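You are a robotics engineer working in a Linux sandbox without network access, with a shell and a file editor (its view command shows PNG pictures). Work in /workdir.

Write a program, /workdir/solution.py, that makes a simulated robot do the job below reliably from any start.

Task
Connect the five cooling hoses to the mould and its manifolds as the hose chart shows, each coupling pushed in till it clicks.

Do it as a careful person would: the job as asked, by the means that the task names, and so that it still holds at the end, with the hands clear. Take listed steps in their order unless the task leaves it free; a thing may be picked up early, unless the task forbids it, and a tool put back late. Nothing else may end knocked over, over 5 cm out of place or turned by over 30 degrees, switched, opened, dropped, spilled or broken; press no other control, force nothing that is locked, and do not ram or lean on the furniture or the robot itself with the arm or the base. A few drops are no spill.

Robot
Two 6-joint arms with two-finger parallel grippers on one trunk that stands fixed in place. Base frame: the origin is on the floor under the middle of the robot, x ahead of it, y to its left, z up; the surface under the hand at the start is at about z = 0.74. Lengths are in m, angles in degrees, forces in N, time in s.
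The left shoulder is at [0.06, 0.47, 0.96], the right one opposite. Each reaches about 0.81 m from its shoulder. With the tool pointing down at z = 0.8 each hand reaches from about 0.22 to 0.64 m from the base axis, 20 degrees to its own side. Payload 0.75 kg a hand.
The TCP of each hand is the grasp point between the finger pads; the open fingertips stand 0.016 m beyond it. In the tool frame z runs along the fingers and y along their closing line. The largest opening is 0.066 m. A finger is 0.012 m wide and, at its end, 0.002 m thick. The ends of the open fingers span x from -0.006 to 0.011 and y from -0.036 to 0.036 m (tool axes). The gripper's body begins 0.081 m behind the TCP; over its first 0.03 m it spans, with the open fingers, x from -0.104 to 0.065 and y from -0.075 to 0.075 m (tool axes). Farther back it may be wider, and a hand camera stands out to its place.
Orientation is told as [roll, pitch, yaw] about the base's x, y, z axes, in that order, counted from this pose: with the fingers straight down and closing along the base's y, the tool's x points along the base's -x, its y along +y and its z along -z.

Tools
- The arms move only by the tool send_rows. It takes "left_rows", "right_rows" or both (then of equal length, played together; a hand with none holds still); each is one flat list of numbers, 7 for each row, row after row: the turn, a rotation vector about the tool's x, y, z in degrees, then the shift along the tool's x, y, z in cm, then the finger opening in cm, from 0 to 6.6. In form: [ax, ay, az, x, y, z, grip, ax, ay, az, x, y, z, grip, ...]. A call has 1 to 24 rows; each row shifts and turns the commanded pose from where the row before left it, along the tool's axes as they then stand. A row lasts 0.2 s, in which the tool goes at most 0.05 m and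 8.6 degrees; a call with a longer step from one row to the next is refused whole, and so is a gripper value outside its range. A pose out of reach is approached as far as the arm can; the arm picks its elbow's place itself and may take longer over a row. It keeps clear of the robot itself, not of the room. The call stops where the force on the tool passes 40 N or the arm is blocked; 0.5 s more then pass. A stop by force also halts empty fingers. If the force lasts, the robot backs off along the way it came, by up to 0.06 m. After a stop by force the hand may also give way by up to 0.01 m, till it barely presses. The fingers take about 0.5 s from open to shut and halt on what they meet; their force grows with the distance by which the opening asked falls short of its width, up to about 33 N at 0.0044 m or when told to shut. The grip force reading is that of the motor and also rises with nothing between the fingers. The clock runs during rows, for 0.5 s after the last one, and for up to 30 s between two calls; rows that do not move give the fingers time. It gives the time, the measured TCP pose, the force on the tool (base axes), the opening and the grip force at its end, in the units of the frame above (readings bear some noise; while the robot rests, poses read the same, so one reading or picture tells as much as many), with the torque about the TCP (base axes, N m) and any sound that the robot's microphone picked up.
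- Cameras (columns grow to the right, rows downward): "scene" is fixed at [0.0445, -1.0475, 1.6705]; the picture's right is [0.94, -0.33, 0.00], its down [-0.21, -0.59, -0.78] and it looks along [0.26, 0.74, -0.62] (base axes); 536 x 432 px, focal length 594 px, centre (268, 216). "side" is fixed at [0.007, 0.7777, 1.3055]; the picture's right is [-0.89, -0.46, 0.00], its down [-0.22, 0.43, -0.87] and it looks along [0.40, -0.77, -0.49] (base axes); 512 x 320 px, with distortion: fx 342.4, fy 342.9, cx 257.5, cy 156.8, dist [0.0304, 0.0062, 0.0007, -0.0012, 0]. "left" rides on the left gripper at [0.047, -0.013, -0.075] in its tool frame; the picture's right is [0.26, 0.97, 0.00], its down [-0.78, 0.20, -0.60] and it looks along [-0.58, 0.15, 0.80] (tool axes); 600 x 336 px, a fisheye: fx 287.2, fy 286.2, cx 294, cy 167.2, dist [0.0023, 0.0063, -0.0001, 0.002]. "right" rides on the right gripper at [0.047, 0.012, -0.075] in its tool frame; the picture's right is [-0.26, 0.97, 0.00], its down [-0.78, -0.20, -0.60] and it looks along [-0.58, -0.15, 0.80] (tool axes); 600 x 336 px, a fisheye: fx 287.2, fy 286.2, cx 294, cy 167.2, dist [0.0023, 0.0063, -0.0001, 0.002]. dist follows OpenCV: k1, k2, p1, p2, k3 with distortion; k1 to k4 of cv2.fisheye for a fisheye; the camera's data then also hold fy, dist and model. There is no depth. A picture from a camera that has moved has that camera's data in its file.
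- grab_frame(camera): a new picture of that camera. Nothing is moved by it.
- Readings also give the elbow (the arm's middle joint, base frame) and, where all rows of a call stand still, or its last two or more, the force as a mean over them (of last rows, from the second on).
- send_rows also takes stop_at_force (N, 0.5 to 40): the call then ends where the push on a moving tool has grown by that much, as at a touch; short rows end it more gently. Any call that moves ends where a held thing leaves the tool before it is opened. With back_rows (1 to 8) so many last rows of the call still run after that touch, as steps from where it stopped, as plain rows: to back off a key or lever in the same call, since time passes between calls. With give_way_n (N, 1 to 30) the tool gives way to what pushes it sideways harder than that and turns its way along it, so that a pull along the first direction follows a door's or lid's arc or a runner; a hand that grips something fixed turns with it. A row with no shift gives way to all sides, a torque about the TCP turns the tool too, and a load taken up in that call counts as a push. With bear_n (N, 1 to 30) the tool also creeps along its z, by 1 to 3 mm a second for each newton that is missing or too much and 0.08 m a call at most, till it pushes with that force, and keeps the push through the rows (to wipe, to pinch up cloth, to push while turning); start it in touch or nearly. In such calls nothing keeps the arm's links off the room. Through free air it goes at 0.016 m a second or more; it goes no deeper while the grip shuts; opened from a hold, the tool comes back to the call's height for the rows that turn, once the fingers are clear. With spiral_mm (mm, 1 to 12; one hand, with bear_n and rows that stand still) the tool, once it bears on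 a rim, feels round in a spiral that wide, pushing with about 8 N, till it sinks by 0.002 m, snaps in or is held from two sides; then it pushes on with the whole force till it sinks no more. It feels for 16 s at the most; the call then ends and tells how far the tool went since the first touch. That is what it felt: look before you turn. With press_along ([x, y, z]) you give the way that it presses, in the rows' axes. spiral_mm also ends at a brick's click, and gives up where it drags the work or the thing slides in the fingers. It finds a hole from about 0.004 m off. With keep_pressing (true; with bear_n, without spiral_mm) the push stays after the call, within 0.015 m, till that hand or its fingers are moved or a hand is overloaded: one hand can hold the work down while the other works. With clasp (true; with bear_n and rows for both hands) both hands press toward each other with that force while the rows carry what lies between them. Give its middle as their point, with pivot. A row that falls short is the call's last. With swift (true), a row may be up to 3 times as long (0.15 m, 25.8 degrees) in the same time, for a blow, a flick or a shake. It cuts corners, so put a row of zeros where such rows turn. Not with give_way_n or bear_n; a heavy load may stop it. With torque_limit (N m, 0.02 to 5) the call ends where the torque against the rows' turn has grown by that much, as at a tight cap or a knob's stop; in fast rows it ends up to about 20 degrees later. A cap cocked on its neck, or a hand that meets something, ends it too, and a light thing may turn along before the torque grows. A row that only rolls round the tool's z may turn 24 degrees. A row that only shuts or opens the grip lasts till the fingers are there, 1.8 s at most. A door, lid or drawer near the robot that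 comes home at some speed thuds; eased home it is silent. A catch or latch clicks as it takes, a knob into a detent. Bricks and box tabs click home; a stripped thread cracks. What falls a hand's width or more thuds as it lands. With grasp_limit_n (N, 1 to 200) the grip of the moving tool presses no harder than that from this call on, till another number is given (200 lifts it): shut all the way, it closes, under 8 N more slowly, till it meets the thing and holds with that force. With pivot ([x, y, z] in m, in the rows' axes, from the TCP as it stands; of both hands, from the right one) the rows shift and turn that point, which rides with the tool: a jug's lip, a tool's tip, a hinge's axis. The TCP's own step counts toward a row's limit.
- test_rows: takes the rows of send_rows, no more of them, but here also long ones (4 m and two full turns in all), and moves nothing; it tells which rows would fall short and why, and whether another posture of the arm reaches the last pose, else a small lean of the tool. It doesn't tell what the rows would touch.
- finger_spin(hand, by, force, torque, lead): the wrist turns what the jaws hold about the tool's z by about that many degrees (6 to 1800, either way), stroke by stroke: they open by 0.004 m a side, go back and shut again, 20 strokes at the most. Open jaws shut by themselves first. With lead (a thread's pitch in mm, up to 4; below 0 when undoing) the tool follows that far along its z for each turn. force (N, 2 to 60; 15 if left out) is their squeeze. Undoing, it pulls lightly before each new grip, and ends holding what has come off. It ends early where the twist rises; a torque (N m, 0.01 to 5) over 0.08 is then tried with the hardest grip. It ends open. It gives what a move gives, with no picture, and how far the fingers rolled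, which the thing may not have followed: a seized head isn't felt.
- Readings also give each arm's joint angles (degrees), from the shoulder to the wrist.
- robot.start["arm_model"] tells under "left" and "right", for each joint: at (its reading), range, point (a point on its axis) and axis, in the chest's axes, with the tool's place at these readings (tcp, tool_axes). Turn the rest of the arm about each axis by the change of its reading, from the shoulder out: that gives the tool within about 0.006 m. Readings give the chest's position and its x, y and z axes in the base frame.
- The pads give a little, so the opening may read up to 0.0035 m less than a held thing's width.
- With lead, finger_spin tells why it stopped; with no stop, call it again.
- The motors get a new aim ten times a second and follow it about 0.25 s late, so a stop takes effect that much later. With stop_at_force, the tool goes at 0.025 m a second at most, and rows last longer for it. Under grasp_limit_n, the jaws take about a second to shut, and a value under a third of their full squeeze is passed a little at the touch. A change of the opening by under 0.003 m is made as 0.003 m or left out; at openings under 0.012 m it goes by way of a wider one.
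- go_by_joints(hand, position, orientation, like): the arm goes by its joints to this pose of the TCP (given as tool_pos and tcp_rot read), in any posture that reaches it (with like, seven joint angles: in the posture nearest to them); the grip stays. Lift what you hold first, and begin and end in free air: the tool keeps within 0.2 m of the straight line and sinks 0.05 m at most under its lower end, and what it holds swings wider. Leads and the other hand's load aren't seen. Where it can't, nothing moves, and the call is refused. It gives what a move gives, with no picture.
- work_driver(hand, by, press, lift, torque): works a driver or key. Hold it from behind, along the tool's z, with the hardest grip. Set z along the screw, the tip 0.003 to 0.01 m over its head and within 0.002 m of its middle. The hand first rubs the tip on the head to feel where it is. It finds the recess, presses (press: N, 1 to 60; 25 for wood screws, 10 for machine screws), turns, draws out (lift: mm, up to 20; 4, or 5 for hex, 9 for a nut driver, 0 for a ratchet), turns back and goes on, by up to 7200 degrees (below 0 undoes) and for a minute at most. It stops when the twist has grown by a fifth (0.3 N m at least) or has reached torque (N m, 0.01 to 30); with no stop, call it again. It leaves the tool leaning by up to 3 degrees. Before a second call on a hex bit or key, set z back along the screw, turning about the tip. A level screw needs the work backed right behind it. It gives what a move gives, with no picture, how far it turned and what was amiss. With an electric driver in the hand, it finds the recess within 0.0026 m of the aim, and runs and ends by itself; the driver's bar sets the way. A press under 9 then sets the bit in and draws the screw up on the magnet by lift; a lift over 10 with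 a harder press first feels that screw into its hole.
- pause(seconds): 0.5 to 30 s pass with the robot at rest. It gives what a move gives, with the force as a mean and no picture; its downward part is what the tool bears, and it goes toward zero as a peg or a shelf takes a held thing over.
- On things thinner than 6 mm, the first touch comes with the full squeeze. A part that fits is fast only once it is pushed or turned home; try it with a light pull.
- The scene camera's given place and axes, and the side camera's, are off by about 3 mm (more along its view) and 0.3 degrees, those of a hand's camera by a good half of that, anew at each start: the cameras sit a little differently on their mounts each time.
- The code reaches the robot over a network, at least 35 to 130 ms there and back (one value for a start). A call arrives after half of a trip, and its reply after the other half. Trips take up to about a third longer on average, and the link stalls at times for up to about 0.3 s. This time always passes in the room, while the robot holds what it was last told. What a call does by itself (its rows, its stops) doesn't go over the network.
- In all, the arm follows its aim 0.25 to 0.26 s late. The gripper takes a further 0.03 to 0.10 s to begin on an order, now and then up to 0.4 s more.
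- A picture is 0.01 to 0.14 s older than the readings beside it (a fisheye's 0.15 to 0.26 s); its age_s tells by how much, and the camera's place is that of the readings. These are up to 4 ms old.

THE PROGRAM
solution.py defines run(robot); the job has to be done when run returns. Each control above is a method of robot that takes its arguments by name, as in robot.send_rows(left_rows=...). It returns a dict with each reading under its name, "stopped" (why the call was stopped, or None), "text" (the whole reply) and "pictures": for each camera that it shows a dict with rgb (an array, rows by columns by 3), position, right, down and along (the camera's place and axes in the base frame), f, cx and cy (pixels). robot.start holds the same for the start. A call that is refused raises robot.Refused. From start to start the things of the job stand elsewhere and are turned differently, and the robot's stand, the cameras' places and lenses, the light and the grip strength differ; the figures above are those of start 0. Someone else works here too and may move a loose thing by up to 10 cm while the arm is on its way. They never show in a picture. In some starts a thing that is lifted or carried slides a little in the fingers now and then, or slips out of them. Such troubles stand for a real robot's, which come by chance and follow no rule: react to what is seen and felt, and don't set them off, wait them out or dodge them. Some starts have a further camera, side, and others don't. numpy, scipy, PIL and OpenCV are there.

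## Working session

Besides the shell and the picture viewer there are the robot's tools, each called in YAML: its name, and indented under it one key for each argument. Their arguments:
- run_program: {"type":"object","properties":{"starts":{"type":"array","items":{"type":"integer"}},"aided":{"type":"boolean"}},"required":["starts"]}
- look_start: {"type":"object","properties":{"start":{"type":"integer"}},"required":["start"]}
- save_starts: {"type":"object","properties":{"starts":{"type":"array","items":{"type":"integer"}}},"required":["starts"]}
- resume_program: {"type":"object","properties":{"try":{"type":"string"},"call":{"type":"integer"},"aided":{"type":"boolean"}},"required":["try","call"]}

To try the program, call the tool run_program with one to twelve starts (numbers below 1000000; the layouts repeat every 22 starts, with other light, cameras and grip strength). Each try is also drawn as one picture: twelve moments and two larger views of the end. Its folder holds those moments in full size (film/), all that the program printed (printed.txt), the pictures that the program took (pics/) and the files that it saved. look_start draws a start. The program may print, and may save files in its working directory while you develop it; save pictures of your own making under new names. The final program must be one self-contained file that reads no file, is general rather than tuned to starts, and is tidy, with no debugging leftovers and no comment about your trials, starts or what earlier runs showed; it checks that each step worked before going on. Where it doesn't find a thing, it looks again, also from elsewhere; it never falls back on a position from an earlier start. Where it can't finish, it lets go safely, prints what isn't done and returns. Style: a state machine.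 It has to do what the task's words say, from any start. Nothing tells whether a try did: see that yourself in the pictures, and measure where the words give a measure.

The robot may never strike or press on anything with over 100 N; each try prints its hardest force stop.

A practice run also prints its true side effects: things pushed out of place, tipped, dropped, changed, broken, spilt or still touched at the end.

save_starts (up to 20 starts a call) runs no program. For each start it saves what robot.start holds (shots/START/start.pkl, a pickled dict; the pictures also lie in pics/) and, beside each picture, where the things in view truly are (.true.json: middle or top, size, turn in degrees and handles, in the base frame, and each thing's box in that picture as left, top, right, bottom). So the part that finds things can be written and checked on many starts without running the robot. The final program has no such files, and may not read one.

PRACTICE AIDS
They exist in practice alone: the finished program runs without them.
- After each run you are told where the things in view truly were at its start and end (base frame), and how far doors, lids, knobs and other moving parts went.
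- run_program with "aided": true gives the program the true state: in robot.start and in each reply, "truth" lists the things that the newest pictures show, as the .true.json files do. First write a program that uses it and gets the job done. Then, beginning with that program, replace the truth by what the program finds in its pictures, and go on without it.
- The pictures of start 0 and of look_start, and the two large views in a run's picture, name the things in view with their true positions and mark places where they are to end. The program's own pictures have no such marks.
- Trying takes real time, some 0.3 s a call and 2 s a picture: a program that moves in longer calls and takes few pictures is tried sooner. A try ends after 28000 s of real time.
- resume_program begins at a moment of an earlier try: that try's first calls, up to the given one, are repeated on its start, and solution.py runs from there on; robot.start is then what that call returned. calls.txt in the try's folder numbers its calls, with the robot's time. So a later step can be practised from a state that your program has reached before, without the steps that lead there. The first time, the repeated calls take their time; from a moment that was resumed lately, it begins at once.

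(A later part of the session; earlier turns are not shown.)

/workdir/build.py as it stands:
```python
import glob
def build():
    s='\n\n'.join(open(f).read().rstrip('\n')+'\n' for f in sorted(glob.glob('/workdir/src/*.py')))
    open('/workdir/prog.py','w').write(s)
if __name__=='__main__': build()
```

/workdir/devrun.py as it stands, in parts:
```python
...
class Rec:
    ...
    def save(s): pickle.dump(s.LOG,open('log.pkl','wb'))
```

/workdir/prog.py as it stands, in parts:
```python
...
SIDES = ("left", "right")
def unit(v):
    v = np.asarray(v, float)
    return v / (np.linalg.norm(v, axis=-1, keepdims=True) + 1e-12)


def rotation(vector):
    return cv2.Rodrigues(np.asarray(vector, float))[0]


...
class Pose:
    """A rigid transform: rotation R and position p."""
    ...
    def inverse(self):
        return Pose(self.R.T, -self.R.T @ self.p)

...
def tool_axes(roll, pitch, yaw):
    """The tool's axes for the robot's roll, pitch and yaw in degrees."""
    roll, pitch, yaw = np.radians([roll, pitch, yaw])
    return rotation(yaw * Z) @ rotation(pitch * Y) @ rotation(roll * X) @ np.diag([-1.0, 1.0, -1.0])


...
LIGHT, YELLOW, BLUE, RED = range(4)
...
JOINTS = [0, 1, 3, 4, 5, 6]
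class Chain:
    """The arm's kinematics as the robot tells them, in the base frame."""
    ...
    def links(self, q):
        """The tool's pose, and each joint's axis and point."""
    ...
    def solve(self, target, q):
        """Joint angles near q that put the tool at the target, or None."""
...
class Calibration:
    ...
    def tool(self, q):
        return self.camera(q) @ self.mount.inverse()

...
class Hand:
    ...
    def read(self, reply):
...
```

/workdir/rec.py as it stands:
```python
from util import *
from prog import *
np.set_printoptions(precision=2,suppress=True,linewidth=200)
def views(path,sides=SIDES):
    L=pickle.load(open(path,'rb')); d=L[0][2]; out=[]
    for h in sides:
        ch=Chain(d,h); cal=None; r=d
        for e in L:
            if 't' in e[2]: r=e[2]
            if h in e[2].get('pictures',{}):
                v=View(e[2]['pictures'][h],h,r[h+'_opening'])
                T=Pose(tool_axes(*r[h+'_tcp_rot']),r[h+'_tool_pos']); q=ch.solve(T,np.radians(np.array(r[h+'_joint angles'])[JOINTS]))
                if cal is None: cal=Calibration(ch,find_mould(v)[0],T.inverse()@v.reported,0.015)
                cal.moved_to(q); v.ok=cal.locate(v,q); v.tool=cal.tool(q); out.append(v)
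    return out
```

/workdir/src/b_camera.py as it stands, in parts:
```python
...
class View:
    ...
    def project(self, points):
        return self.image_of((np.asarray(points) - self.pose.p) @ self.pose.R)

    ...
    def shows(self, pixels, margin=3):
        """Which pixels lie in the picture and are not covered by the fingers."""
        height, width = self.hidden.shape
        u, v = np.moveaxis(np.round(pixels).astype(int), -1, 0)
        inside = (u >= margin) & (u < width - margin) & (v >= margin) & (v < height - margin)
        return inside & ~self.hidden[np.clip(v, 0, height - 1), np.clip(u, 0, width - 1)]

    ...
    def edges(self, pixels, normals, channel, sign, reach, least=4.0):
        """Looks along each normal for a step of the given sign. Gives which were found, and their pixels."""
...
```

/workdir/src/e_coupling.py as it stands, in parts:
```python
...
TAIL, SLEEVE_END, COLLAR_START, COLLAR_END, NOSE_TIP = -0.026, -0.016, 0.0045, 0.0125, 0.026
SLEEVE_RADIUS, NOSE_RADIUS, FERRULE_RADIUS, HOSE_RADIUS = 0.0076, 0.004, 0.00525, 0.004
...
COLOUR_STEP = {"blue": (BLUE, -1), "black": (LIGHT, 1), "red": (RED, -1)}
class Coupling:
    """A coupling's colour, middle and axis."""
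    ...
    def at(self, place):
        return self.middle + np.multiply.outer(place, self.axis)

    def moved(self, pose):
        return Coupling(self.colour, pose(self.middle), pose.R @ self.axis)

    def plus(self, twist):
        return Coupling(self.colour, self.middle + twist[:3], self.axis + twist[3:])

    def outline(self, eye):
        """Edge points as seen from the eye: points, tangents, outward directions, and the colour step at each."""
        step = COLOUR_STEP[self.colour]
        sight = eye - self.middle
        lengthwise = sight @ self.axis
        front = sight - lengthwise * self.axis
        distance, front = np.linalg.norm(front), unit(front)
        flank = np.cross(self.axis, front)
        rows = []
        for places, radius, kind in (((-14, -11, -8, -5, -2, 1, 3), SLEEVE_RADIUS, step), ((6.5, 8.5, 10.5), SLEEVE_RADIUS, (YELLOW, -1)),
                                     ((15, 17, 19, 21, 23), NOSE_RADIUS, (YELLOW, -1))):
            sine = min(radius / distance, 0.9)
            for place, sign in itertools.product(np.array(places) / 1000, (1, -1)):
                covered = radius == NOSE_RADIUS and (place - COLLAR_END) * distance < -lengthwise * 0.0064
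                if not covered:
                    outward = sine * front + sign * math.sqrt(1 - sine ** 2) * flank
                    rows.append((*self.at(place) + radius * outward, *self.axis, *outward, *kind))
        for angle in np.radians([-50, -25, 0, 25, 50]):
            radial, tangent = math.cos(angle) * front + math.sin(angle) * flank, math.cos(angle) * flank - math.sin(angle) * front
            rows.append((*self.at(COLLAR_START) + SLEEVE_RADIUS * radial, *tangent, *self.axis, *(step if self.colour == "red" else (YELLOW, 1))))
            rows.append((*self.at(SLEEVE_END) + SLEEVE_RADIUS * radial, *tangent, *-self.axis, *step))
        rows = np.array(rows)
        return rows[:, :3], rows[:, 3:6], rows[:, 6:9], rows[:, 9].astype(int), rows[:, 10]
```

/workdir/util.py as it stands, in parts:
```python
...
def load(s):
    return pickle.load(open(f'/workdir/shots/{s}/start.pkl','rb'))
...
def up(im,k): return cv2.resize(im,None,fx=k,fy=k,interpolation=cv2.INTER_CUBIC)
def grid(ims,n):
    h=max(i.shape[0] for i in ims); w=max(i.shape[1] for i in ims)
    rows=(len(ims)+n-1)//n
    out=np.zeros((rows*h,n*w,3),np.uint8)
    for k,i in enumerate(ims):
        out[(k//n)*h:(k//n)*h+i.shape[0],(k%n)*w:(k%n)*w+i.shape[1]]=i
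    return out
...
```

run_program:
  starts: [0]

```text
start 0: the program ran to its end; ended at 43 s after 43 calls; force stops 0; side effects: none; picture: runs/007_start0/film.png
truly, at the start (base frame, m): blue hose middle [0.402, 0.433, 0.745]; blue coupling middle [0.528, 0.422, 0.748], turned -123.0 degrees; blue coupling middle [0.463, 0.322, 0.748], turned -123.0 degrees; blue hose middle [0.323, 0.094, 0.745]; blue coupling middle [0.439, 0.144, 0.748], turned -95.0 degrees; blue coupling middle [0.428, 0.025, 0.748], turned -95.0 degrees; black hose middle [0.297, 0.005, 0.748]; black coupling middle [0.414, 0.054, 0.748], turned -93.0 degrees; black coupling middle [0.404, -0.058, 0.748], turned -93.0 degrees; red hose middle [0.319, -0.171, 0.745]; red coupling middle [0.437, -0.126, 0.748], turned -97.0 degrees; red coupling middle [0.421, -0.245, 0.748], turned -97.0 degrees; red hose middle [0.372, -0.422, 0.745]; red coupling middle [0.474, -0.347, 0.748], turned -82.0 degrees; red coupling middle [0.49, -0.466, 0.748], turned -82.0 degrees
truly, at the end (base frame, m): blue hose middle [0.402, 0.433, 0.745]; blue coupling middle [0.528, 0.422, 0.748], turned -123.0 degrees; blue coupling middle [0.463, 0.322, 0.748], turned -123.0 degrees; blue hose middle [0.353, 0.087, 0.745]; blue coupling middle [0.487, 0.1, 0.748], turned -107.0 degrees; blue coupling middle [0.433, 0.017, 0.748], turned -94.0 degrees; black hose middle [0.299, 0.01, 0.748]; black coupling middle [0.415, 0.056, 0.748], turned -97.0 degrees; black coupling middle [0.404, -0.058, 0.748], turned -93.0 degrees; red hose middle [0.319, -0.171, 0.745]; red coupling middle [0.437, -0.126, 0.748], turned -97.0 degrees; red coupling middle [0.421, -0.245, 0.748],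 turned -97.0 degrees; red hose middle [0.372, -0.422, 0.745]; red coupling middle [0.474, -0.347, 0.748], turned -82.0 degrees; red coupling middle [0.49, -0.466, 0.748], turned -82.0 degrees; old hoses bin middle [0.79, 0.46, 0.802], turned -90.0 degrees
]
in [-41.68 109.6   60.25] err [ 0.97 -0.4   0.28  0.08 -0.29  0.35] F [-7.6  6.3  1.9] open 0.0144 play [-0.08  0.6  -0.11  0.12 -0.02 -0.13]
None ight_elbow: [0.028, -0.4757, 1.2639]|left joints allow a turn about the tool's z of: [240.0, -110.0]|chest position: [0.0, -0.0, 0.9602]|chest axes: [[1.0, 0.0, 0.0], [0.0, 1.0, 0.0], [0.0, 0.0, 1.0]]
in [-41.9  109.47  60.33] err [ 0.75 -0.53  0.36  0.07 -0.29  0.36] F [-7.6  6.3  1.9] open 0.0144 play [-0.08  0.6  -0.11  0.12 -0.02 -0.13]
in [-41.67 107.31  58.51] err [-3.02 -2.69 -1.46  0.14  0.41  0.02] F [-11.2  10.6   2.9] open 0.0144 play [-0.08  0.49 -0.05 -0.12 -0.21 -0.13]
None  [0.028, -0.4757, 1.2639]|left joints allow a turn about the tool's z of: [240.0, -110.0]|chest position: [-0.0001, -0.0, 0.9602]|chest axes: [[1.0, 0.0, 0.0001], [0.0, 1.0, 0.0], [-0.0001, 0.0, 1.0]]
in [-41.97 107.34  58.9 ] err [-3.32 -2.66 -1.07  0.19  0.41  0.06] F [-11.2  10.6   2.9] open 0.0144 play [-0.08  0.49 -0.05 -0.12 -0.21 -0.13]
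in [-41.79 104.65  56.39] err [-7.14 -5.35 -3.58  0.09  0.81 -0.57] F [-15.8   9.8   3.3] open 0.0144 play [-0.08  0.46 -0.34 -0.12 -0.21  0.13]
None  [0.028, -0.4757, 1.2639]|left joints allow a turn about the tool's z of: [240.0, -110.0]|chest position: [-0.0002, -0.0, 0.9602]|chest axes: [[1.0, 0.0, 0.0002], [0.0, 1.0, 0.0], [-0.0002, 0.0, 1.0]]
in [-42.03 104.9   56.28] err [-7.39 -5.1  -3.69  0.17  0.83 -0.52] F [-15.8   9.8   3.3] open 0.0144 play [-0.08  0.46 -0.34 -0.12 -0.21  0.13]
in [-41.92 102.6   54.2 ] err [-11.27  -7.4   -5.77   0.36   0.93  -0.73] F [-23.   11.8   3.7] open 0.0144 play [-0.08  0.37 -0.4  -0.12 -0.21 -0.13]
None  -0.4761, 1.264]|left joints allow a turn about the tool's z of: [230.0, -110.0]|chest position: [-0.0003, 0.0001, 0.9602]|chest axes: [[1.0, 0.0, 0.0004], [0.0, 1.0, -0.0001], [-0.0004, 0.0001, 1.0]]
in [-41.97 102.68  54.27] err [-11.32  -7.32  -5.7    0.37   0.92  -0.7 ] F [-23.   11.8   3.7] open 0.0144 play [-0.08  0.37 -0.4  -0.12 -0.21 -0.13]
in [-40.96 101.47  52.09] err [-14.32  -8.53  -7.88   0.46   1.12  -0.85] F [-30.4  15.    4.4] open 0.0146 play [-0.08  0.31 -0.4  -0.12 -0.21 -0.13]
None  -0.4761, 1.264]|left joints allow a turn about the tool's z of: [230.0, -110.0]|chest position: [-0.0004, 0.0001, 0.9602]|chest axes: [[1.0, 0.0, 0.0005], [0.0, 1.0, -0.0001], [-0.0005, 0.0001, 1.0]]
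in [-41.23 101.38  52.16] err [-14.58  -8.62  -7.81   0.46   1.11  -0.88] F [-30.4  15.    4.4] open 0.0146 play [-0.08  0.31 -0.4  -0.12 -0.21 -0.13]
```

```bash
cd /workdir; cut -c1-170 runs/007_start0/printed.txt | head -60; python - <<'EOF'
import sys; sys.path.insert(0,'/workdir')
from rec import *
V=views('/workdir/runs/007_start0/log.pkl',['left'])
print(len(V))
save('a',grid([V[k].rgb for k in (1,2,3,4,5,6,9,10)],2))
EOF
```

```text
hover [-104.66  141.29   78.3 ] err [-1.05 -0.63  0.73 -0.14  0.31 -0.24] F [ 0.3 -1.   3.6] open 0.034 play [-0.07  0.77  0.39 -0.12 -0.21  0.13]
hover [-106.6   142.23   81.74] err [-2.99  0.31  4.17  0.64  0.27 -0.52] F [ 0.3 -1.   3.6] open 0.034 play [-0.07  0.77  0.39 -0.12 -0.21  0.13]
low [-103.39  141.45   37.76] err [ 0.22 -0.48  0.19 -0.03 -0.11 -0.1 ] F [-1.3  0.1  3.7] open 0.034 play [-0.08  0.76  0.19  0.05 -0.16  0.04]
low [-104.84  140.81   38.75] err [-1.23 -1.12  1.18  0.09 -0.2   0.15] F [-1.3  0.1  3.7] open 0.034 play [-0.08  0.76  0.19  0.05 -0.16  0.04]
down [-101.49  141.04   19.09] err [ 2.11 -0.89  1.52  0.03 -0.46  0.11] F [-3.5  3.5  4.2] open 0.034 play [-0.08  0.73 -0.07  0.12 -0.21 -0.13]
down [-101.28  141.     19.45] err [ 2.32 -0.93  1.88  0.14 -0.49  0.15] F [-3.5  3.5  4.2] open 0.034 play [-0.08  0.73 -0.07  0.12 -0.21 -0.13]
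shut [-100.9   140.78   19.35] err [ 2.71 -1.14  1.78  0.05 -0.58  0.1 ] F [-4.35  4.17  4.97] open 0.0144 play [-0.08  0.73 -0.07  0.12 -0.21 -0.13]
t: 18.8
left_tool_pos: [0.4313, 0.1457, 0.7586]
left_tcp_rot: [-1.4, -25.3, -1.7]
left_ft_force: [-3.2, 3.6, 5.2]
left_mean force: [-4.35, 4.17, 4.97]
left_torque: [0.16, 0.07, 0.17]
left_opening: 0.0144
left_grasp_force: 33.2
left_joint angles: [47.9, 37.0, 0.0, 101.5, -38.6, 27.9, 78.2]
left_elbow: [0.213, 0.301, 1.164]
right_tool_pos: [0.3156, -0.4249, 1.0037]
right_tcp_rot: [-0.9, 0.3, -3.0]
right_ft_force: [3.7, 1.5, 0.7]
right_mean force: [3.37, 0.98, 1.08]
right_torque: [0.03, 0.18, -0.01]
right_opening: 0.066
right_grasp_force: 0.1
right_joint angles: [10.7, -17.3, 0.0, 119.0, -0.9, 78.9, 13.8]
right_elbow: [0.028, -0.4757, 1.2639]
left joints allow a turn about the tool's z of: [250.0, -90.0]
chest position: [0.0, -0.0, 0.9602]
chest axes: [[1.0, 0.0, 0.0], [0.0, 1.0, 0.0], [0.0, 0.0, 1.0]]
lift [-104.51  143.84   59.97] err [-0.91  1.91 -2.59  0.36  0.19  0.38] F [ 3.2 -3.5 -7.2] open 0.0144 play [-0.08 -0.77  0.12  0.12  0.   -0.13]
lift [-104.31  143.92   60.28] err [-0.7   1.99 -2.29  0.29  0.28  0.4 ] F [ 3.2 -3.5 -7.2] open 0.0144 play [-0.08 -0.77  0.12  0.12  0.   -0.13]
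gap [-75.57 110.87  61.43] err [ 1.08  0.87  1.46 -0.03 -0.08  0.14] F [-6.3  7.6  2.1] open 0.0144 play [ 0.08  0.77 -0.39  0.11  0.11  0.13]
gap [-76.33 111.72  60.78] err [ 0.31  1.72  0.81 -0.08  0.06  0.18] F [-6.3  7.6  2.1] open 0.0144 play [ 0.08  0.77 -0.39  0.11  0.11  0.13]
gap [-60.59 108.26  59.8 ] err [-1.94 -1.74 -0.17 -0.15  0.17 -0.13] F [-7.4  7.4  1.8] open 0.0144 play [-0.08  0.77 -0.4  -0.12  0.21 -0.06]
gap [-60.64 108.82  59.56] err [-2.   -1.18 -0.41 -0.12  0.18 -0.19] F [-7.4  7.4  1.8] open 0.0144 play [-0.08  0.77 -0.4  -0.12  0.21 -0.06]
gap [-52.05 109.52  59.53] err [-0.4  -0.48 -0.44 -0.02  0.19 -0.13] F [-8.1  8.3  2.2] open 0.0144 play [-0.08  0.7  -0.31 -0.12  0.17  0.13]
gap [-52.33 109.58  59.48] err [-0.68 -0.42 -0.49 -0.03  0.18 -0.18] F [-8.1  8.3  2.2] open 0.0144 play [-0.08  0.7  -0.31 -0.12  0.17  0.13]
gap [-50.51 108.99  62.15] err [ 1.13 -1.01  2.18 -0.11  0.17 -0.02] F [-7.9  8.3  2.4] open 0.0144 play [ 0.01  0.5   0.14 -0.12 -0.21  0.13]
gap [-50.38 108.98  62.31] err [ 1.26 -1.02  2.34 -0.12  0.15  0.  ] F [-7.9  8.3  2.4] open 0.0144 play [ 0.01  0.5   0.14 -0.12 -0.21  0.13]
in [-44.8  109.58  60.93] err [ 1.85 -0.42  0.96  0.08 -0.34 -0.02] F [-7.8  6.2  3.4] open 0.0144 play [-0.06  0.65 -0.07  0.12 -0.21 -0.13]
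None ight_elbow: [0.028, -0.4757, 1.2639]|left joints allow a turn about the tool's z of: [240.0, -100.0]|chest position: [0.0, -0.0, 0.9602]|chest axes: [[1.0, 0.0, 0.0]
in [-44.99 109.63  60.65] err [ 1.66 -0.37  0.68  0.08 -0.29  0.05] F [-7.8  6.2  3.4] open 0.0144 play [-0.06  0.65 -0.07  0.12 -0.21 -0.13]
in [-41.68 109.6   60.25] err [ 0.97 -0.4   0.28  0.08 -0.29  0.35] F [-7.6  6.3  1.9] open 0.0144 play [-0.08  0.6  -0.11  0.12 -0.02 -0.13]
None ight_elbow: [0.028, -0.4757, 1.2639]|left joints allow a turn about the tool's z of: [240.0, -110.0]|chest position: [0.0, -0.0, 0.9602]|chest axes: [[1.0, 0.0, 0.0]
in [-41.9  109.47  60.33] err [ 0.75 -0.53  0.36  0.07 -0.29  0.36] F [-7.6  6.3  1.9] open 0.0144 play [-0.08  0.6  -0.11  0.12 -0.02 -0.13]
in [-41.67 107.31  58.51] err [-3.02 -2.69 -1.46  0.14  0.41  0.02] F [-11.2  10.6   2.9] open 0.0144 play [-0.08  0.49 -0.05 -0.12 -0.21 -0.13]
None  [0.028, -0.4757, 1.2639]|left joints allow a turn about the tool's z of: [240.0, -110.0]|chest position: [-0.0001, -0.0, 0.9602]|chest axes: [[1.0, 0.0, 0.0001], [0
in [-41.97 107.34  58.9 ] err [-3.32 -2.66 -1.07  0.19  0.41  0.06] F [-11.2  10.6   2.9] open 0.0144 play [-0.08  0.49 -0.05 -0.12 -0.21 -0.13]
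in [-41.79 104.65  56.39] err [-7.14 -5.35 -3.58  0.09  0.81 -0.57] F [-15.8   9.8   3.3] open 0.0144 play [-0.08  0.46 -0.34 -0.12 -0.21  0.13]
None  [0.028, -0.4757, 1.2639]|left joints allow a turn about the tool's z of: [240.0, -110.0]|chest position: [-0.0002, -0.0, 0.9602]|chest axes: [[1.0, 0.0, 0.0002], [0
in [-42.03 104.9   56.28] err [-7.39 -5.1  -3.69  0.17  0.83 -0.52] F [-15.8   9.8   3.3] open 0.0144 play [-0.08  0.46 -0.34 -0.12 -0.21  0.13]
in [-41.92 102.6   54.2 ] err [-11.27  -7.4   -5.77   0.36   0.93  -0.73] F [-23.   11.8   3.7] open 0.0144 play [-0.08  0.37 -0.4  -0.12 -0.21 -0.13]
None  -0.4761, 1.264]|left joints allow a turn about the tool's z of: [230.0, -110.0]|chest position: [-0.0003, 0.0001, 0.9602]|chest axes: [[1.0, 0.0, 0.0004], [0.0, 1.0
in [-41.97 102.68  54.27] err [-11.32  -7.32  -5.7    0.37   0.92  -0.7 ] F [-23.   11.8   3.7] open 0.0144 play [-0.08  0.37 -0.4  -0.12 -0.21 -0.13]
in [-40.96 101.47  52.09] err [-14.32  -8.53  -7.88   0.46   1.12  -0.85] F [-30.4  15.    4.4] open 0.0146 play [-0.08  0.31 -0.4  -0.12 -0.21 -0.13]
None  -0.4761, 1.264]|left joints allow a turn about the tool's z of: [230.0, -110.0]|chest position: [-0.0004, 0.0001, 0.9602]|chest axes: [[1.0, 0.0, 0.0005], [0.0, 1.0
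in [-41.23 101.38  52.16] err [-14.58  -8.62  -7.81   0.46   1.11  -0.88] F [-30.4  15.    4.4] open 0.0146 play [-0.08  0.31 -0.4  -0.12 -0.21 -0.13]
18
```

View /workdir/tmp/a.png

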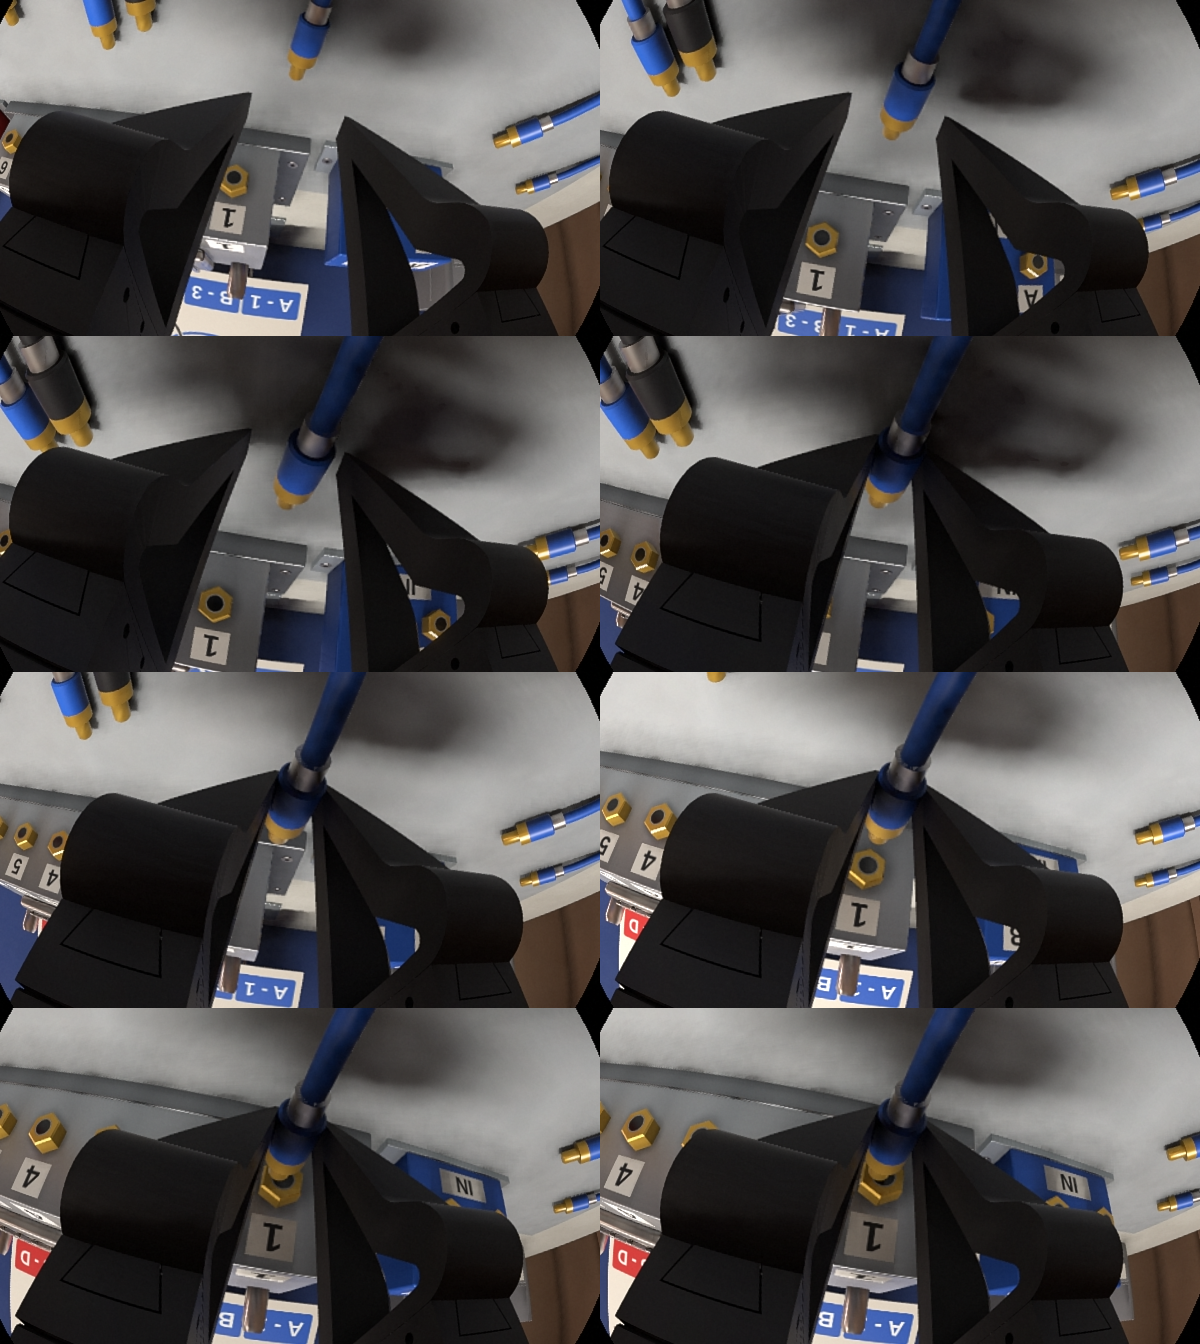

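```bash
cd /workdir; python - <<'EOF'
import sys; sys.path.insert(0,'/workdir')
from rec import *
V=views('/workdir/runs/007_start0/log.pkl',['left'])
ims=[up(np.clip(V[k].rgb[50:220,240:350]*1.6,0,255).astype(np.uint8),3) for k in (4,5,6,8,10,11,12,13,15,16)]
save('a',grid(ims,5))
L=pickle.load(open('/workdir/runs/007_start0/log.pkl','rb'))
S=[e[2]['pictures']['scene']['rgb'] for e in L[1:] if 'scene' in e[2].get('pictures',{})]
D=[e[2]['pictures']['side']['rgb'] for e in L[1:] if 'side' in e[2].get('pictures',{})]
save('b',grid([up(s[130:290,180:340],3) for s in S[:3]]+[up(s[120:280,160:320],3) for s in D[:3]],3))
EOF
```

```text
(no output)
```

View /workdir/tmp/a.png

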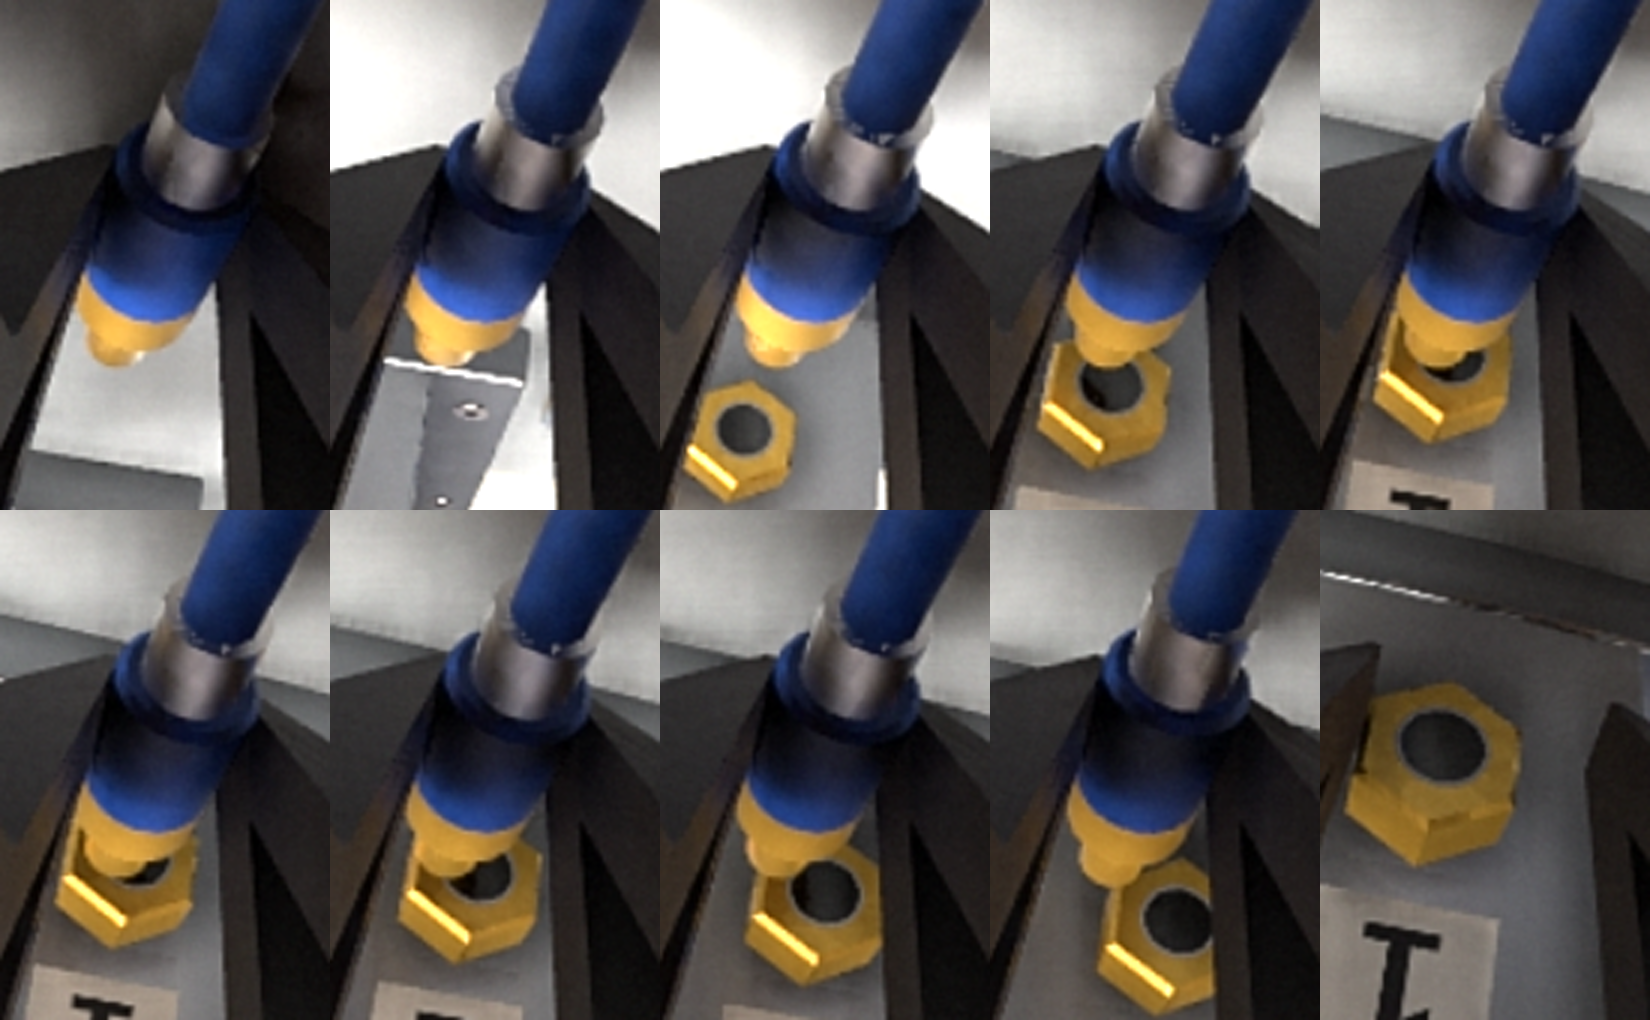

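View /workdir/tmp/b.png

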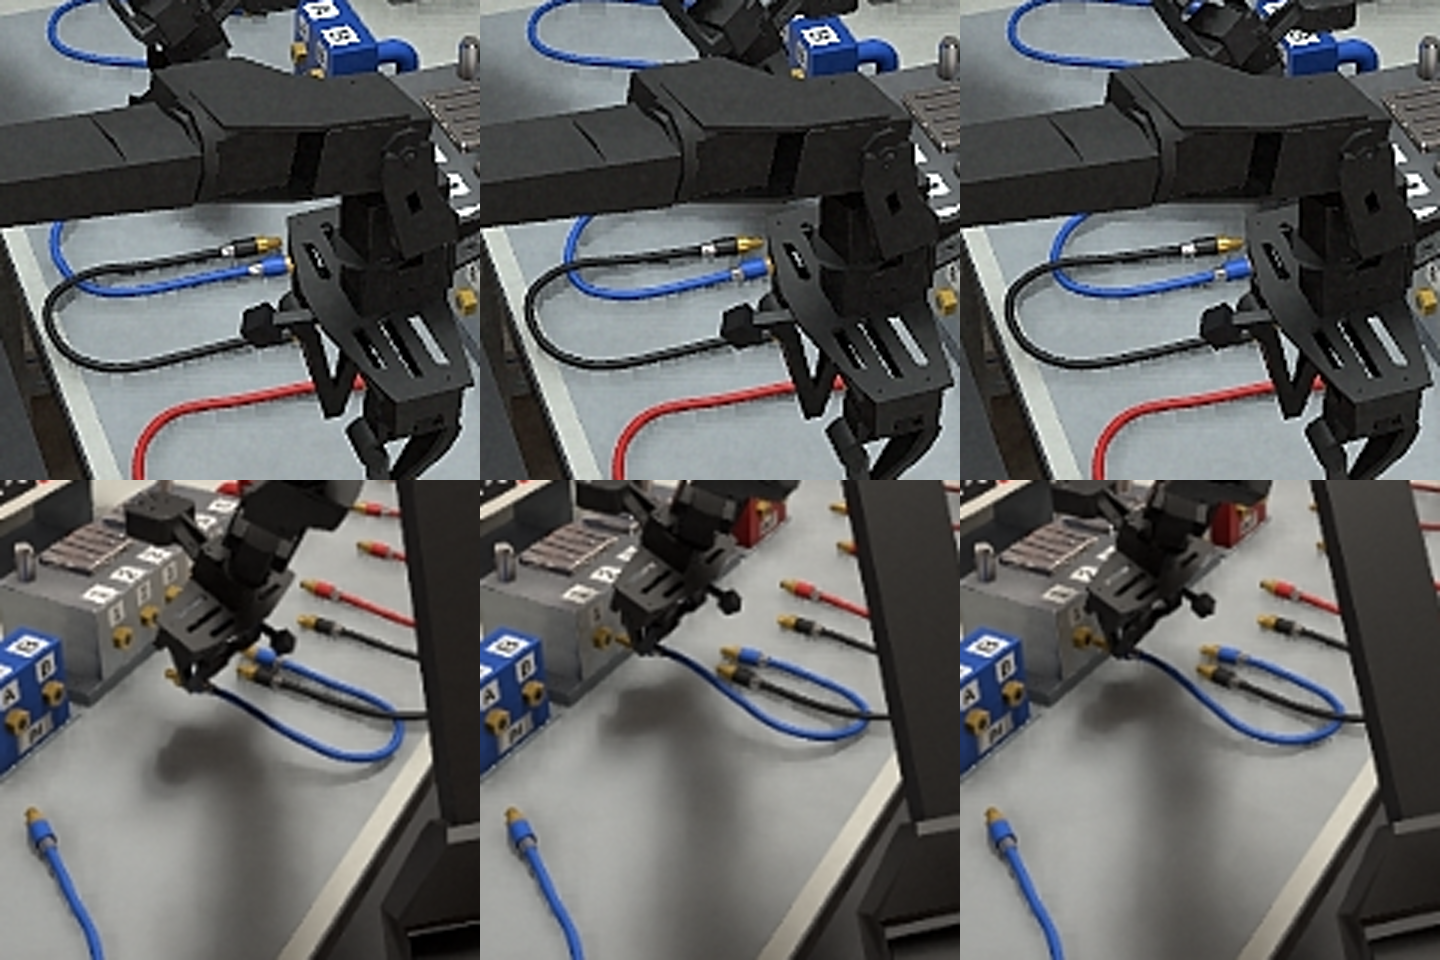

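```bash
cd /workdir; cat > an15.py <<'EOF'
from rec import *
for s in (0,1,4):
  L=pickle.load(open(f'runs/006_start{s}/log.pkl','rb'))
  d=L[0][2]
  for h in SIDES:
    ch=Chain(d,h); D=[]
    for e in L[1:]:
        if e[0]=='send_rows' and h+'_rows' in e[1]:
            r=e[2]; qj=np.radians(np.array(r[h+'_joint angles'])[JOINTS])
            q=ch.solve(Pose(tool_axes(*r[h+'_tcp_rot']),r[h+'_tool_pos']),qj)
            qc=ch.solve(Pose(e[3][h][1],e[3][h][0]),q)
            pose,axes,points=ch.links(q); J=np.concatenate([np.cross(axes, pose.p - points), axes], 1).T
            tau=-J.T@np.r_[r[h+'_ft_force'],r[h+'_torque']]
            if len(e[1][h+'_rows'])<=21: D.append(np.r_[qc-q,tau])
    D=np.array(D); o=[]
    for j in range(6):
        a,b=np.polyfit(D[:,6+j],D[:,j],1); o.append('K %5.0f off %5.2f res %.2f tau %5.2f..%5.2f'%(1/a,np.degrees(b),np.degrees(np.std(D[:,j]-a*D[:,6+j]-b)),*np.percentile(D[:,6+j],[10,90])))
    print(s,h[0],'\n    '.join(o))
EOF
python an15.py
```

```text
0 l K  2261 off  0.03 res 0.14 tau -0.78.. 0.73
    K   181 off -0.20 res 0.63 tau -2.43.. 1.62
    K   468 off  0.14 res 0.22 tau -3.18.. 3.31
    K  -289 off -0.06 res 0.15 tau -0.28.. 0.17
    K -2230 off -0.02 res 0.23 tau -2.07.. 2.59
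    K   -45 off -0.03 res 0.17 tau -0.08.. 0.05
0 r K   967 off  0.17 res 0.14 tau -0.76.. 0.63
    K   144 off -0.25 res 0.58 tau -1.49.. 0.56
    K   393 off  0.16 res 0.20 tau -2.79.. 2.87
    K  -117 off -0.74 res 0.20 tau -0.18.. 0.13
    K  -875 off  0.04 res 0.23 tau -1.53.. 1.93
    K   -27 off  0.66 res 0.20 tau -0.09.. 0.06
1 l K   458 off  0.05 res 0.14 tau -0.58.. 0.70
    K   580 off -0.40 res 0.61 tau -1.73.. 0.35
    K   380 off  0.16 res 0.24 tau -3.24.. 3.45
    K  -268 off -0.14 res 0.13 tau -0.22.. 0.22
    K  -665 off -0.05 res 0.19 tau -1.92.. 2.26
    K  -234 off  0.22 res 0.19 tau -0.09.. 0.06
1 r K 20379 off -0.17 res 0.12 tau -0.85.. 0.69
    K   253 off -0.33 res 0.70 tau -1.13.. 0.63
    K   371 off  0.18 res 0.19 tau -3.32.. 3.16
    K  -919 off -0.32 res 0.12 tau -0.27.. 0.17
    K -1558 off -0.02 res 0.20 tau -1.96.. 2.38
    K   -32 off  0.07 res 0.17 tau -0.05.. 0.05
4 l K   497 off -0.09 res 0.15 tau -0.63.. 0.64
    K   218 off -0.27 res 0.56 tau -2.57.. 0.43
    K   359 off  0.12 res 0.14 tau -3.11.. 3.10
    K  -177 off -0.05 res 0.14 tau -0.23.. 0.17
    K  -897 off -0.05 res 0.17 tau -1.71.. 1.90
    K   -48 off -0.16 res 0.15 tau -0.09.. 0.07
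4 r K   871 off  0.04 res 0.12 tau -0.83.. 0.47
    K   203 off -0.50 res 0.49 tau -2.10.. 0.77
    K   371 off  0.23 res 0.15 tau -2.13.. 3.00
    K  -112 off -0.79 res 0.13 tau -0.18.. 0.17
    K  -705 off -0.45 res 0.23 tau -1.17.. 2.02
    K   -38 off  0.70 res 0.20 tau -0.07.. 0.04
```

```bash
cd /workdir; cat > an16.py <<'EOF'
from rec import *
import sys
L=pickle.load(open(sys.argv[1],'rb')); h=sys.argv[2]
d=L[0][2]; ch=Chain(d,h); C=Pose(tool_axes(*d[h+'_tcp_rot']),d[h+'_tool_pos'])
for e in L[1:]:
    if e[0]=='send_rows' and h+'_rows' in e[1]:
        for row in np.array(e[1][h+'_rows']).reshape(-1,7): C=C@Pose(rotation(np.radians(row[:3])),row[3:6]/100)
        r=e[2]; qj=np.radians(np.array(r[h+'_joint angles'])[JOINTS])
        q=ch.solve(Pose(tool_axes(*r[h+'_tcp_rot']),r[h+'_tool_pos']),qj); qc=ch.solve(C,q)
        pose,axes,points=ch.links(q); J=np.concatenate([np.cross(axes, pose.p - points), axes], 1).T
        F=np.array(r[h+'_ft_force'])
        print('lead',np.degrees(qc-q),'F',F,'T',np.array(r[h+'_torque']),'tau',-J.T@np.r_[F,r[h+'_torque']],(C.p-pose.p)*1e3)
EOF
python an16.py runs/007_start0/log.pkl left
```

```text
lead [-0.07  0.55  0.54 -0.85 -0.21  0.93] F [ 0.3 -1.   3.6] T [0.18 0.19 0.15] tau [-0.12  1.61  1.14  0.04  0.05 -0.07] [-1.13  4.03 -6.57]
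lead [-0.15  0.56  0.29 -0.77 -0.1   0.91] F [-1.3  0.1  3.7] T [0.19 0.1  0.17] tau [-0.22  1.42  0.42 -0.05 -0.24 -0.08] [-0.44  3.75 -5.49]
lead [-0.2   0.53  0.02 -0.33 -0.37  0.45] F [-3.5  3.5  4.2] T [0.24 0.1  0.18] tau [ 0.34  0.81 -1.15 -0.15 -1.01 -0.06] [ 0.42  1.59 -4.29]
lead [-0.17  0.51  0.01 -0.13 -0.22  0.28] F [-3.2  3.6  5.2] T [0.16 0.07 0.17] tau [ 0.47  1.41 -0.76 -0.1  -0.91 -0.09] [ 0.02  1.79 -4.19]
lead [-0.18 -1.25  0.24  0.12 -0.04 -0.26] F [ 3.2 -3.5 -7.2] T [-0.23 -0.14 -0.17] tau [-0.43 -2.47  0.09 -0.03  0.92  0.06] [ 2.08 -0.36  9.37]
lead [ 0.13  0.45 -0.27  0.11  0.08  0.07] F [-6.3  7.6  2.1] T [-0.21 -0.14 -0.17] tau [ 0.61 -0.22 -2.68 -0.15 -1.47  0.07] [-0.79 -1.07 -2.87]
lead [-0.24  0.48 -0.33 -0.17  0.22 -0.12] F [-7.4  7.4  1.8] T [-0.18 -0.21 -0.14] tau [ 0.26 -0.43 -2.86 -0.21 -1.54  0.05] [ 2.   2.1 -2.8]
lead [-0.24  0.42 -0.24 -0.25  0.19  0.16] F [-8.1  8.3  2.2] T [-0.19 -0.21 -0.16] tau [ 0.44 -0.37 -3.09 -0.19 -1.74  0.07] [ 1.93  2.39 -2.6 ]
lead [-0.15  0.21  0.21 -0.87 -0.2   0.85] F [-7.9  8.3  2.4] T [-0.19 -0.15 -0.18] tau [ 0.5  -0.25 -2.98 -0.18 -1.74  0.08] [ 1.57  2.68 -2.27]
lead [-0.23  0.36 -0.   -0.48 -0.31  0.43] F [-7.8  6.2  3.4] T [-0.11  0.    0.03] tau [-0.1   0.39 -2.27 -0.39 -1.52 -0.07] [ 2.06  1.98 -2.87]
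lead [-0.34  0.31 -0.05  0.03 -0.12 -0.29] F [-7.6  6.3  1.9] T [-0.13 -0.16 -0.15] tau [-0.14 -0.3  -2.57 -0.25 -1.43  0.08] [ 1.78  2.58 -2.71]
lead [-0.73  0.2   0.   -0.35 -0.41 -0.31] F [-11.2  10.6   2.9] T [-0.16 -0.25 -0.15] tau [ 0.4  -0.58 -4.08 -0.28 -2.4   0.07] [ 5.4   5.12 -1.42]
lead [-1.49  0.18 -0.3  -1.18 -0.69  0.1 ] F [-15.8   9.8   3.3] T [-0.12 -0.21 -0.04] tau [-1.52 -0.88 -4.92 -0.86 -2.73 -0.01] [13.46  9.72  1.42]
lead [-2.76  0.08 -0.61 -1.72 -1.05 -0.3 ] F [-23.   11.8   3.7] T [-0.14 -0.17  0.05] tau [-3.23 -1.76 -7.   -1.6  -3.72 -0.1 ] [24.34 17.8   4.78]
lead [-4.32  0.05 -1.23 -2.16 -1.29 -0.73] F [-30.4  15.    4.4] T [-0.08 -0.1   0.03] tau [-4.58 -2.76 -9.41 -2.17 -4.99 -0.06] [37.66 27.75  9.22]
lead [-1.48 -0.03  0.11 -1.39 -0.6   0.88] F [-8.4  4.5  1.7] T [0.06 0.26 0.06] tau [-0.81 -0.73 -2.76 -0.63 -1.67 -0.03] [11.96 12.25  1.42]
lead [ 0.12 -1.64  0.74 -0.26  0.03  0.26] F [ 9.5 -8.7 -4.5] T [-0.17 -0.24 -0.13] tau [-0.81 -0.73  2.91  0.24  2.5   0.04] [-0.98  0.12 11.84]
```

```bash
cd /workdir; python - <<'EOF'
p='/workdir/src/e_coupling.py'; s=open(p).read()
i=s.index('    def outline(self, eye):')
s=s[:i]+'''    def outline(self, eye):
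        """Edge points as seen from the eye: points, tangents, outward directions, and the colour step at each."""
        step, brass = COLOUR_STEP[self.colour], (YELLOW, -1)
        onto = (step[0], -step[1])
        sight = eye - self.middle
        lengthwise = sight @ self.axis
        front = sight - lengthwise * self.axis
        distance, front = np.linalg.norm(front), unit(front)
        flank = np.cross(self.axis, front)
        rows = []

        def sides(places, radius, kind):
            sine = min(radius / distance, 0.9)
            for place, sign in itertools.product(places, (1, -1)):
                outward = sine * front + sign * math.sqrt(1 - sine ** 2) * flank
                rows.append((*self.at(place) + radius * outward, *self.axis, *outward, *kind))

        def ring(place, radius, angles, way, kind):
            for angle in np.radians(angles):
                radial, tangent = math.cos(angle) * front + math.sin(angle) * flank, math.cos(angle) * flank - math.sin(angle) * front
                rows.append((*self.at(place) + radius * radial, *tangent, *way * self.axis, *kind))

        sides(np.linspace(-0.014, 0.003, 7), SLEEVE_RADIUS, step)
        sides((0.0065, 0.0085, 0.0105), SLEEVE_RADIUS, brass)
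        shaded = COLLAR_END + 0.0064 * max(0, (COLLAR_END - lengthwise) / distance)
        sides([place for place in (0.015, 0.017, 0.019, 0.021, 0.0225) if place > shaded], NOSE_RADIUS, brass)
        ring(COLLAR_START, SLEEVE_RADIUS, range(-60, 61, 15), 1, step if self.colour == "red" else (YELLOW, 1))
        if lengthwise < SLEEVE_END:
            ring(SLEEVE_END, FERRULE_RADIUS, range(-60, 61, 20), 1, onto)
            ring(COLLAR_END, SLEEVE_RADIUS, (-70, -55, 55, 70), 1, brass)
        else:
            ring(SLEEVE_END, SLEEVE_RADIUS, range(-60, 61, 20), -1, step)
        ring(TAIL, HOSE_RADIUS if lengthwise < TAIL else FERRULE_RADIUS, range(-45, 46, 30), 1, step)
        centre = self.at(NOSE_TIP - NOSE_RADIUS)
        toward = unit(eye - centre)
        ahead = unit(self.axis - (self.axis @ toward) * toward)
        for angle in np.radians(range(-60, 61, 20)):
            outward = math.cos(angle) * ahead + math.sin(angle) * flank
            rows.append((*centre + NOSE_RADIUS * outward, *np.cross(toward, outward), *outward, *brass))
        rows = np.array(rows)
        return rows[:, :3], rows[:, 3:6], rows[:, 6:9], rows[:, 9].astype(int), rows[:, 10]

    def fitted(self, views, spread, reaches=(6, 4, 3, 2, 2)):
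        """The coupling drawn onto its edges in the views, with the count and share of the edges that agree."""
        prior, twist = np.linalg.inv(spread), np.zeros(6)
        for reach in reaches:
            now, slopes, misses, tried = self.plus(twist), [], [], 0
            for view in views:
                points, tangents, outward, channel, sign = now.outline(view.pose.p)
                pixels, normals = view.normals(points, tangents, outward)
                use = view.shows(pixels)
                found, spots = view.edges(pixels, normals, channel, sign, reach, least=2.5)
                found &= use
                tried += use.sum()
                slope = np.stack([((view.project(points + 1e-5 * step) - pixels) * normals).sum(1) / 1e-5 for step in np.eye(3)], 1)
                turning = np.cross(np.cross(points - now.middle, slope), now.axis)
                slopes.append(np.c_[slope, turning][found])
                misses.append(((pixels - spots) * normals).sum(1)[found])
            slope, miss, change = np.concatenate(slopes), np.concatenate(misses), np.zeros(6)
            for _ in range(4):
                left = miss + slope @ change
                weight = 1 / (1 + (left / (0.3 * reach)) ** 2) ** 2 / (0.3 * reach) ** 2
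                information = slope.T @ (slope * weight[:, None]) + prior
                change -= np.linalg.solve(information, slope.T @ (weight * left) + prior @ (twist + change))
            twist = twist + change
        result = self.plus(twist)
        result.agree = int((np.abs(miss + slope @ change) < 0.8).sum())
        result.share, result.spread = result.agree / max(tried, 1), np.linalg.inv(information)
        return result
'''
open(p,'w').write(s)
EOF
python build.py; cat >> rec.py <<'EOF'
def show(v,c,k=5,half=45,gain=1.3):
    px=v.project(c.middle); x0,y0=int(px[0])-half,int(px[1])-half
    im=up(np.clip(cv2.copyMakeBorder(v.rgb,300,300,300,300,0)[y0+300:y0+300+2*half,x0+300:x0+300+2*half]*gain,0,255).astype(np.uint8),k).copy()
    u=v.project(c.outline(v.pose.p)[0])
    for a,s in zip(u,v.shows(u)): cv2.circle(im,tuple(np.round((a-[x0,y0]+0.5)*k-0.5).astype(int)),1,(0,255,0) if s else (255,0,255),-1)
    return im
EOF
python - <<'EOF'
import sys; sys.path.insert(0,'/workdir')
from rec import *
V=views('/workdir/runs/007_start0/log.pkl',['left'])
c=Coupling('blue',[-0.093,0.141,0.0076],rotation(np.radians(-5)*Z)@X)
sp=np.diag([.004,.004,.004,.1,.1,.1])**2
ims=[]
for k in (1,2,3):
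    f=c.fitted([V[k]],sp); print(k,f.middle*1e3,f.axis,f.agree,f.share,np.sqrt(np.diag(f.spread))*1e3); ims.append(show(V[k],f,4,60))
f=c.fitted(V[1:4],sp); print(f.middle*1e3,f.axis,f.agree,f.share)
g=f.moved(V[4].tool.inverse()); print('tool',g.middle*1e3,g.axis)
for k in (4,5,6,8,10,11,12):
    f=g.moved(V[k].tool).fitted([V[k]],sp); t=f.moved(V[k].tool.inverse()); print(k,t.middle*1e3,t.axis,'tip',f.at(NOSE_TIP)*1e3,f.axis,f.agree,f.share,np.sqrt(np.diag(f.spread))*1e3); ims.append(show(V[k],f,4,60))
save('a',grid(ims[:6],3))
EOF
```

```text
1 [-91.88 141.57   6.69] [ 0.99 -0.1   0.05] 31 0.5636363636363636 [ 1.1   0.1   1.31 99.36 11.74 16.45]
2 [-93.85 141.46   8.48] [ 1.   -0.08 -0.06] 28 0.5283018867924528 [ 0.83  0.1   0.63 99.46 10.97 14.72]
3 [-92.71 141.42   8.4 ] [ 1.   -0.09  0.04] 23 0.45098039215686275 [ 1.14  0.08  0.68 99.53 10.77 12.89]
[-93.66 141.42   8.9 ] [ 1.   -0.09  0.03] 78 0.484472049689441
tool [-2.16  1.24 12.78] [-0.91 -0.01  0.41]
4 [-1.68  1.6  13.07] [-0.91 -0.    0.41] tip [-68.05 139.46   9.13] [ 1.   -0.09  0.03] 2 0.06666666666666667 [ 3.43  1.05  2.07 99.98 96.78 99.93]
5 [-2.6   1.51 12.48] [-0.91 -0.01  0.41] tip [-70.73 142.64  50.39] [ 1.   -0.09  0.01] 2 0.0625 [ 3.39  0.83  2.14 99.99 97.85 99.96]
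6 [-3.14  1.2  13.5 ] [-0.9   0.01  0.43] tip [-41.81 113.31  49.51] [ 1.    0.01 -0.01] 5 0.1724137931034483 [ 2.47  0.81  1.54 99.98 68.21 25.09]
8 [-1.95 -1.88 11.92] [-0.92 -0.01  0.4 ] tip [-19.57 107.25  50.  ] [ 1.   -0.02  0.02] 7 0.22580645161290322 [ 3.1   0.66  1.83 99.96 21.99 21.65]
10 [-3.15 -2.   13.79] [-0.91 -0.04  0.41] tip [-10.28 106.57  50.09] [ 1.   -0.04  0.02] 13 0.3939393939393939 [ 1.59  0.21  0.97 99.92  9.95 13.87]
11 [-2.28 -2.17 12.55] [-0.91  0.01  0.4 ] tip [ -8.47 107.8   50.61] [1.   0.02 0.03] 15 0.5 [ 1.7   0.35  1.01 99.95 10.42 12.55]
12 [-4.91 -1.71 16.23] [-0.92 -0.02  0.39] tip [ -4.76 105.28  46.87] [ 1.   -0.02  0.03] 16 0.5333333333333333 [ 1.23  0.21  0.8  99.95  7.23 14.01]
```

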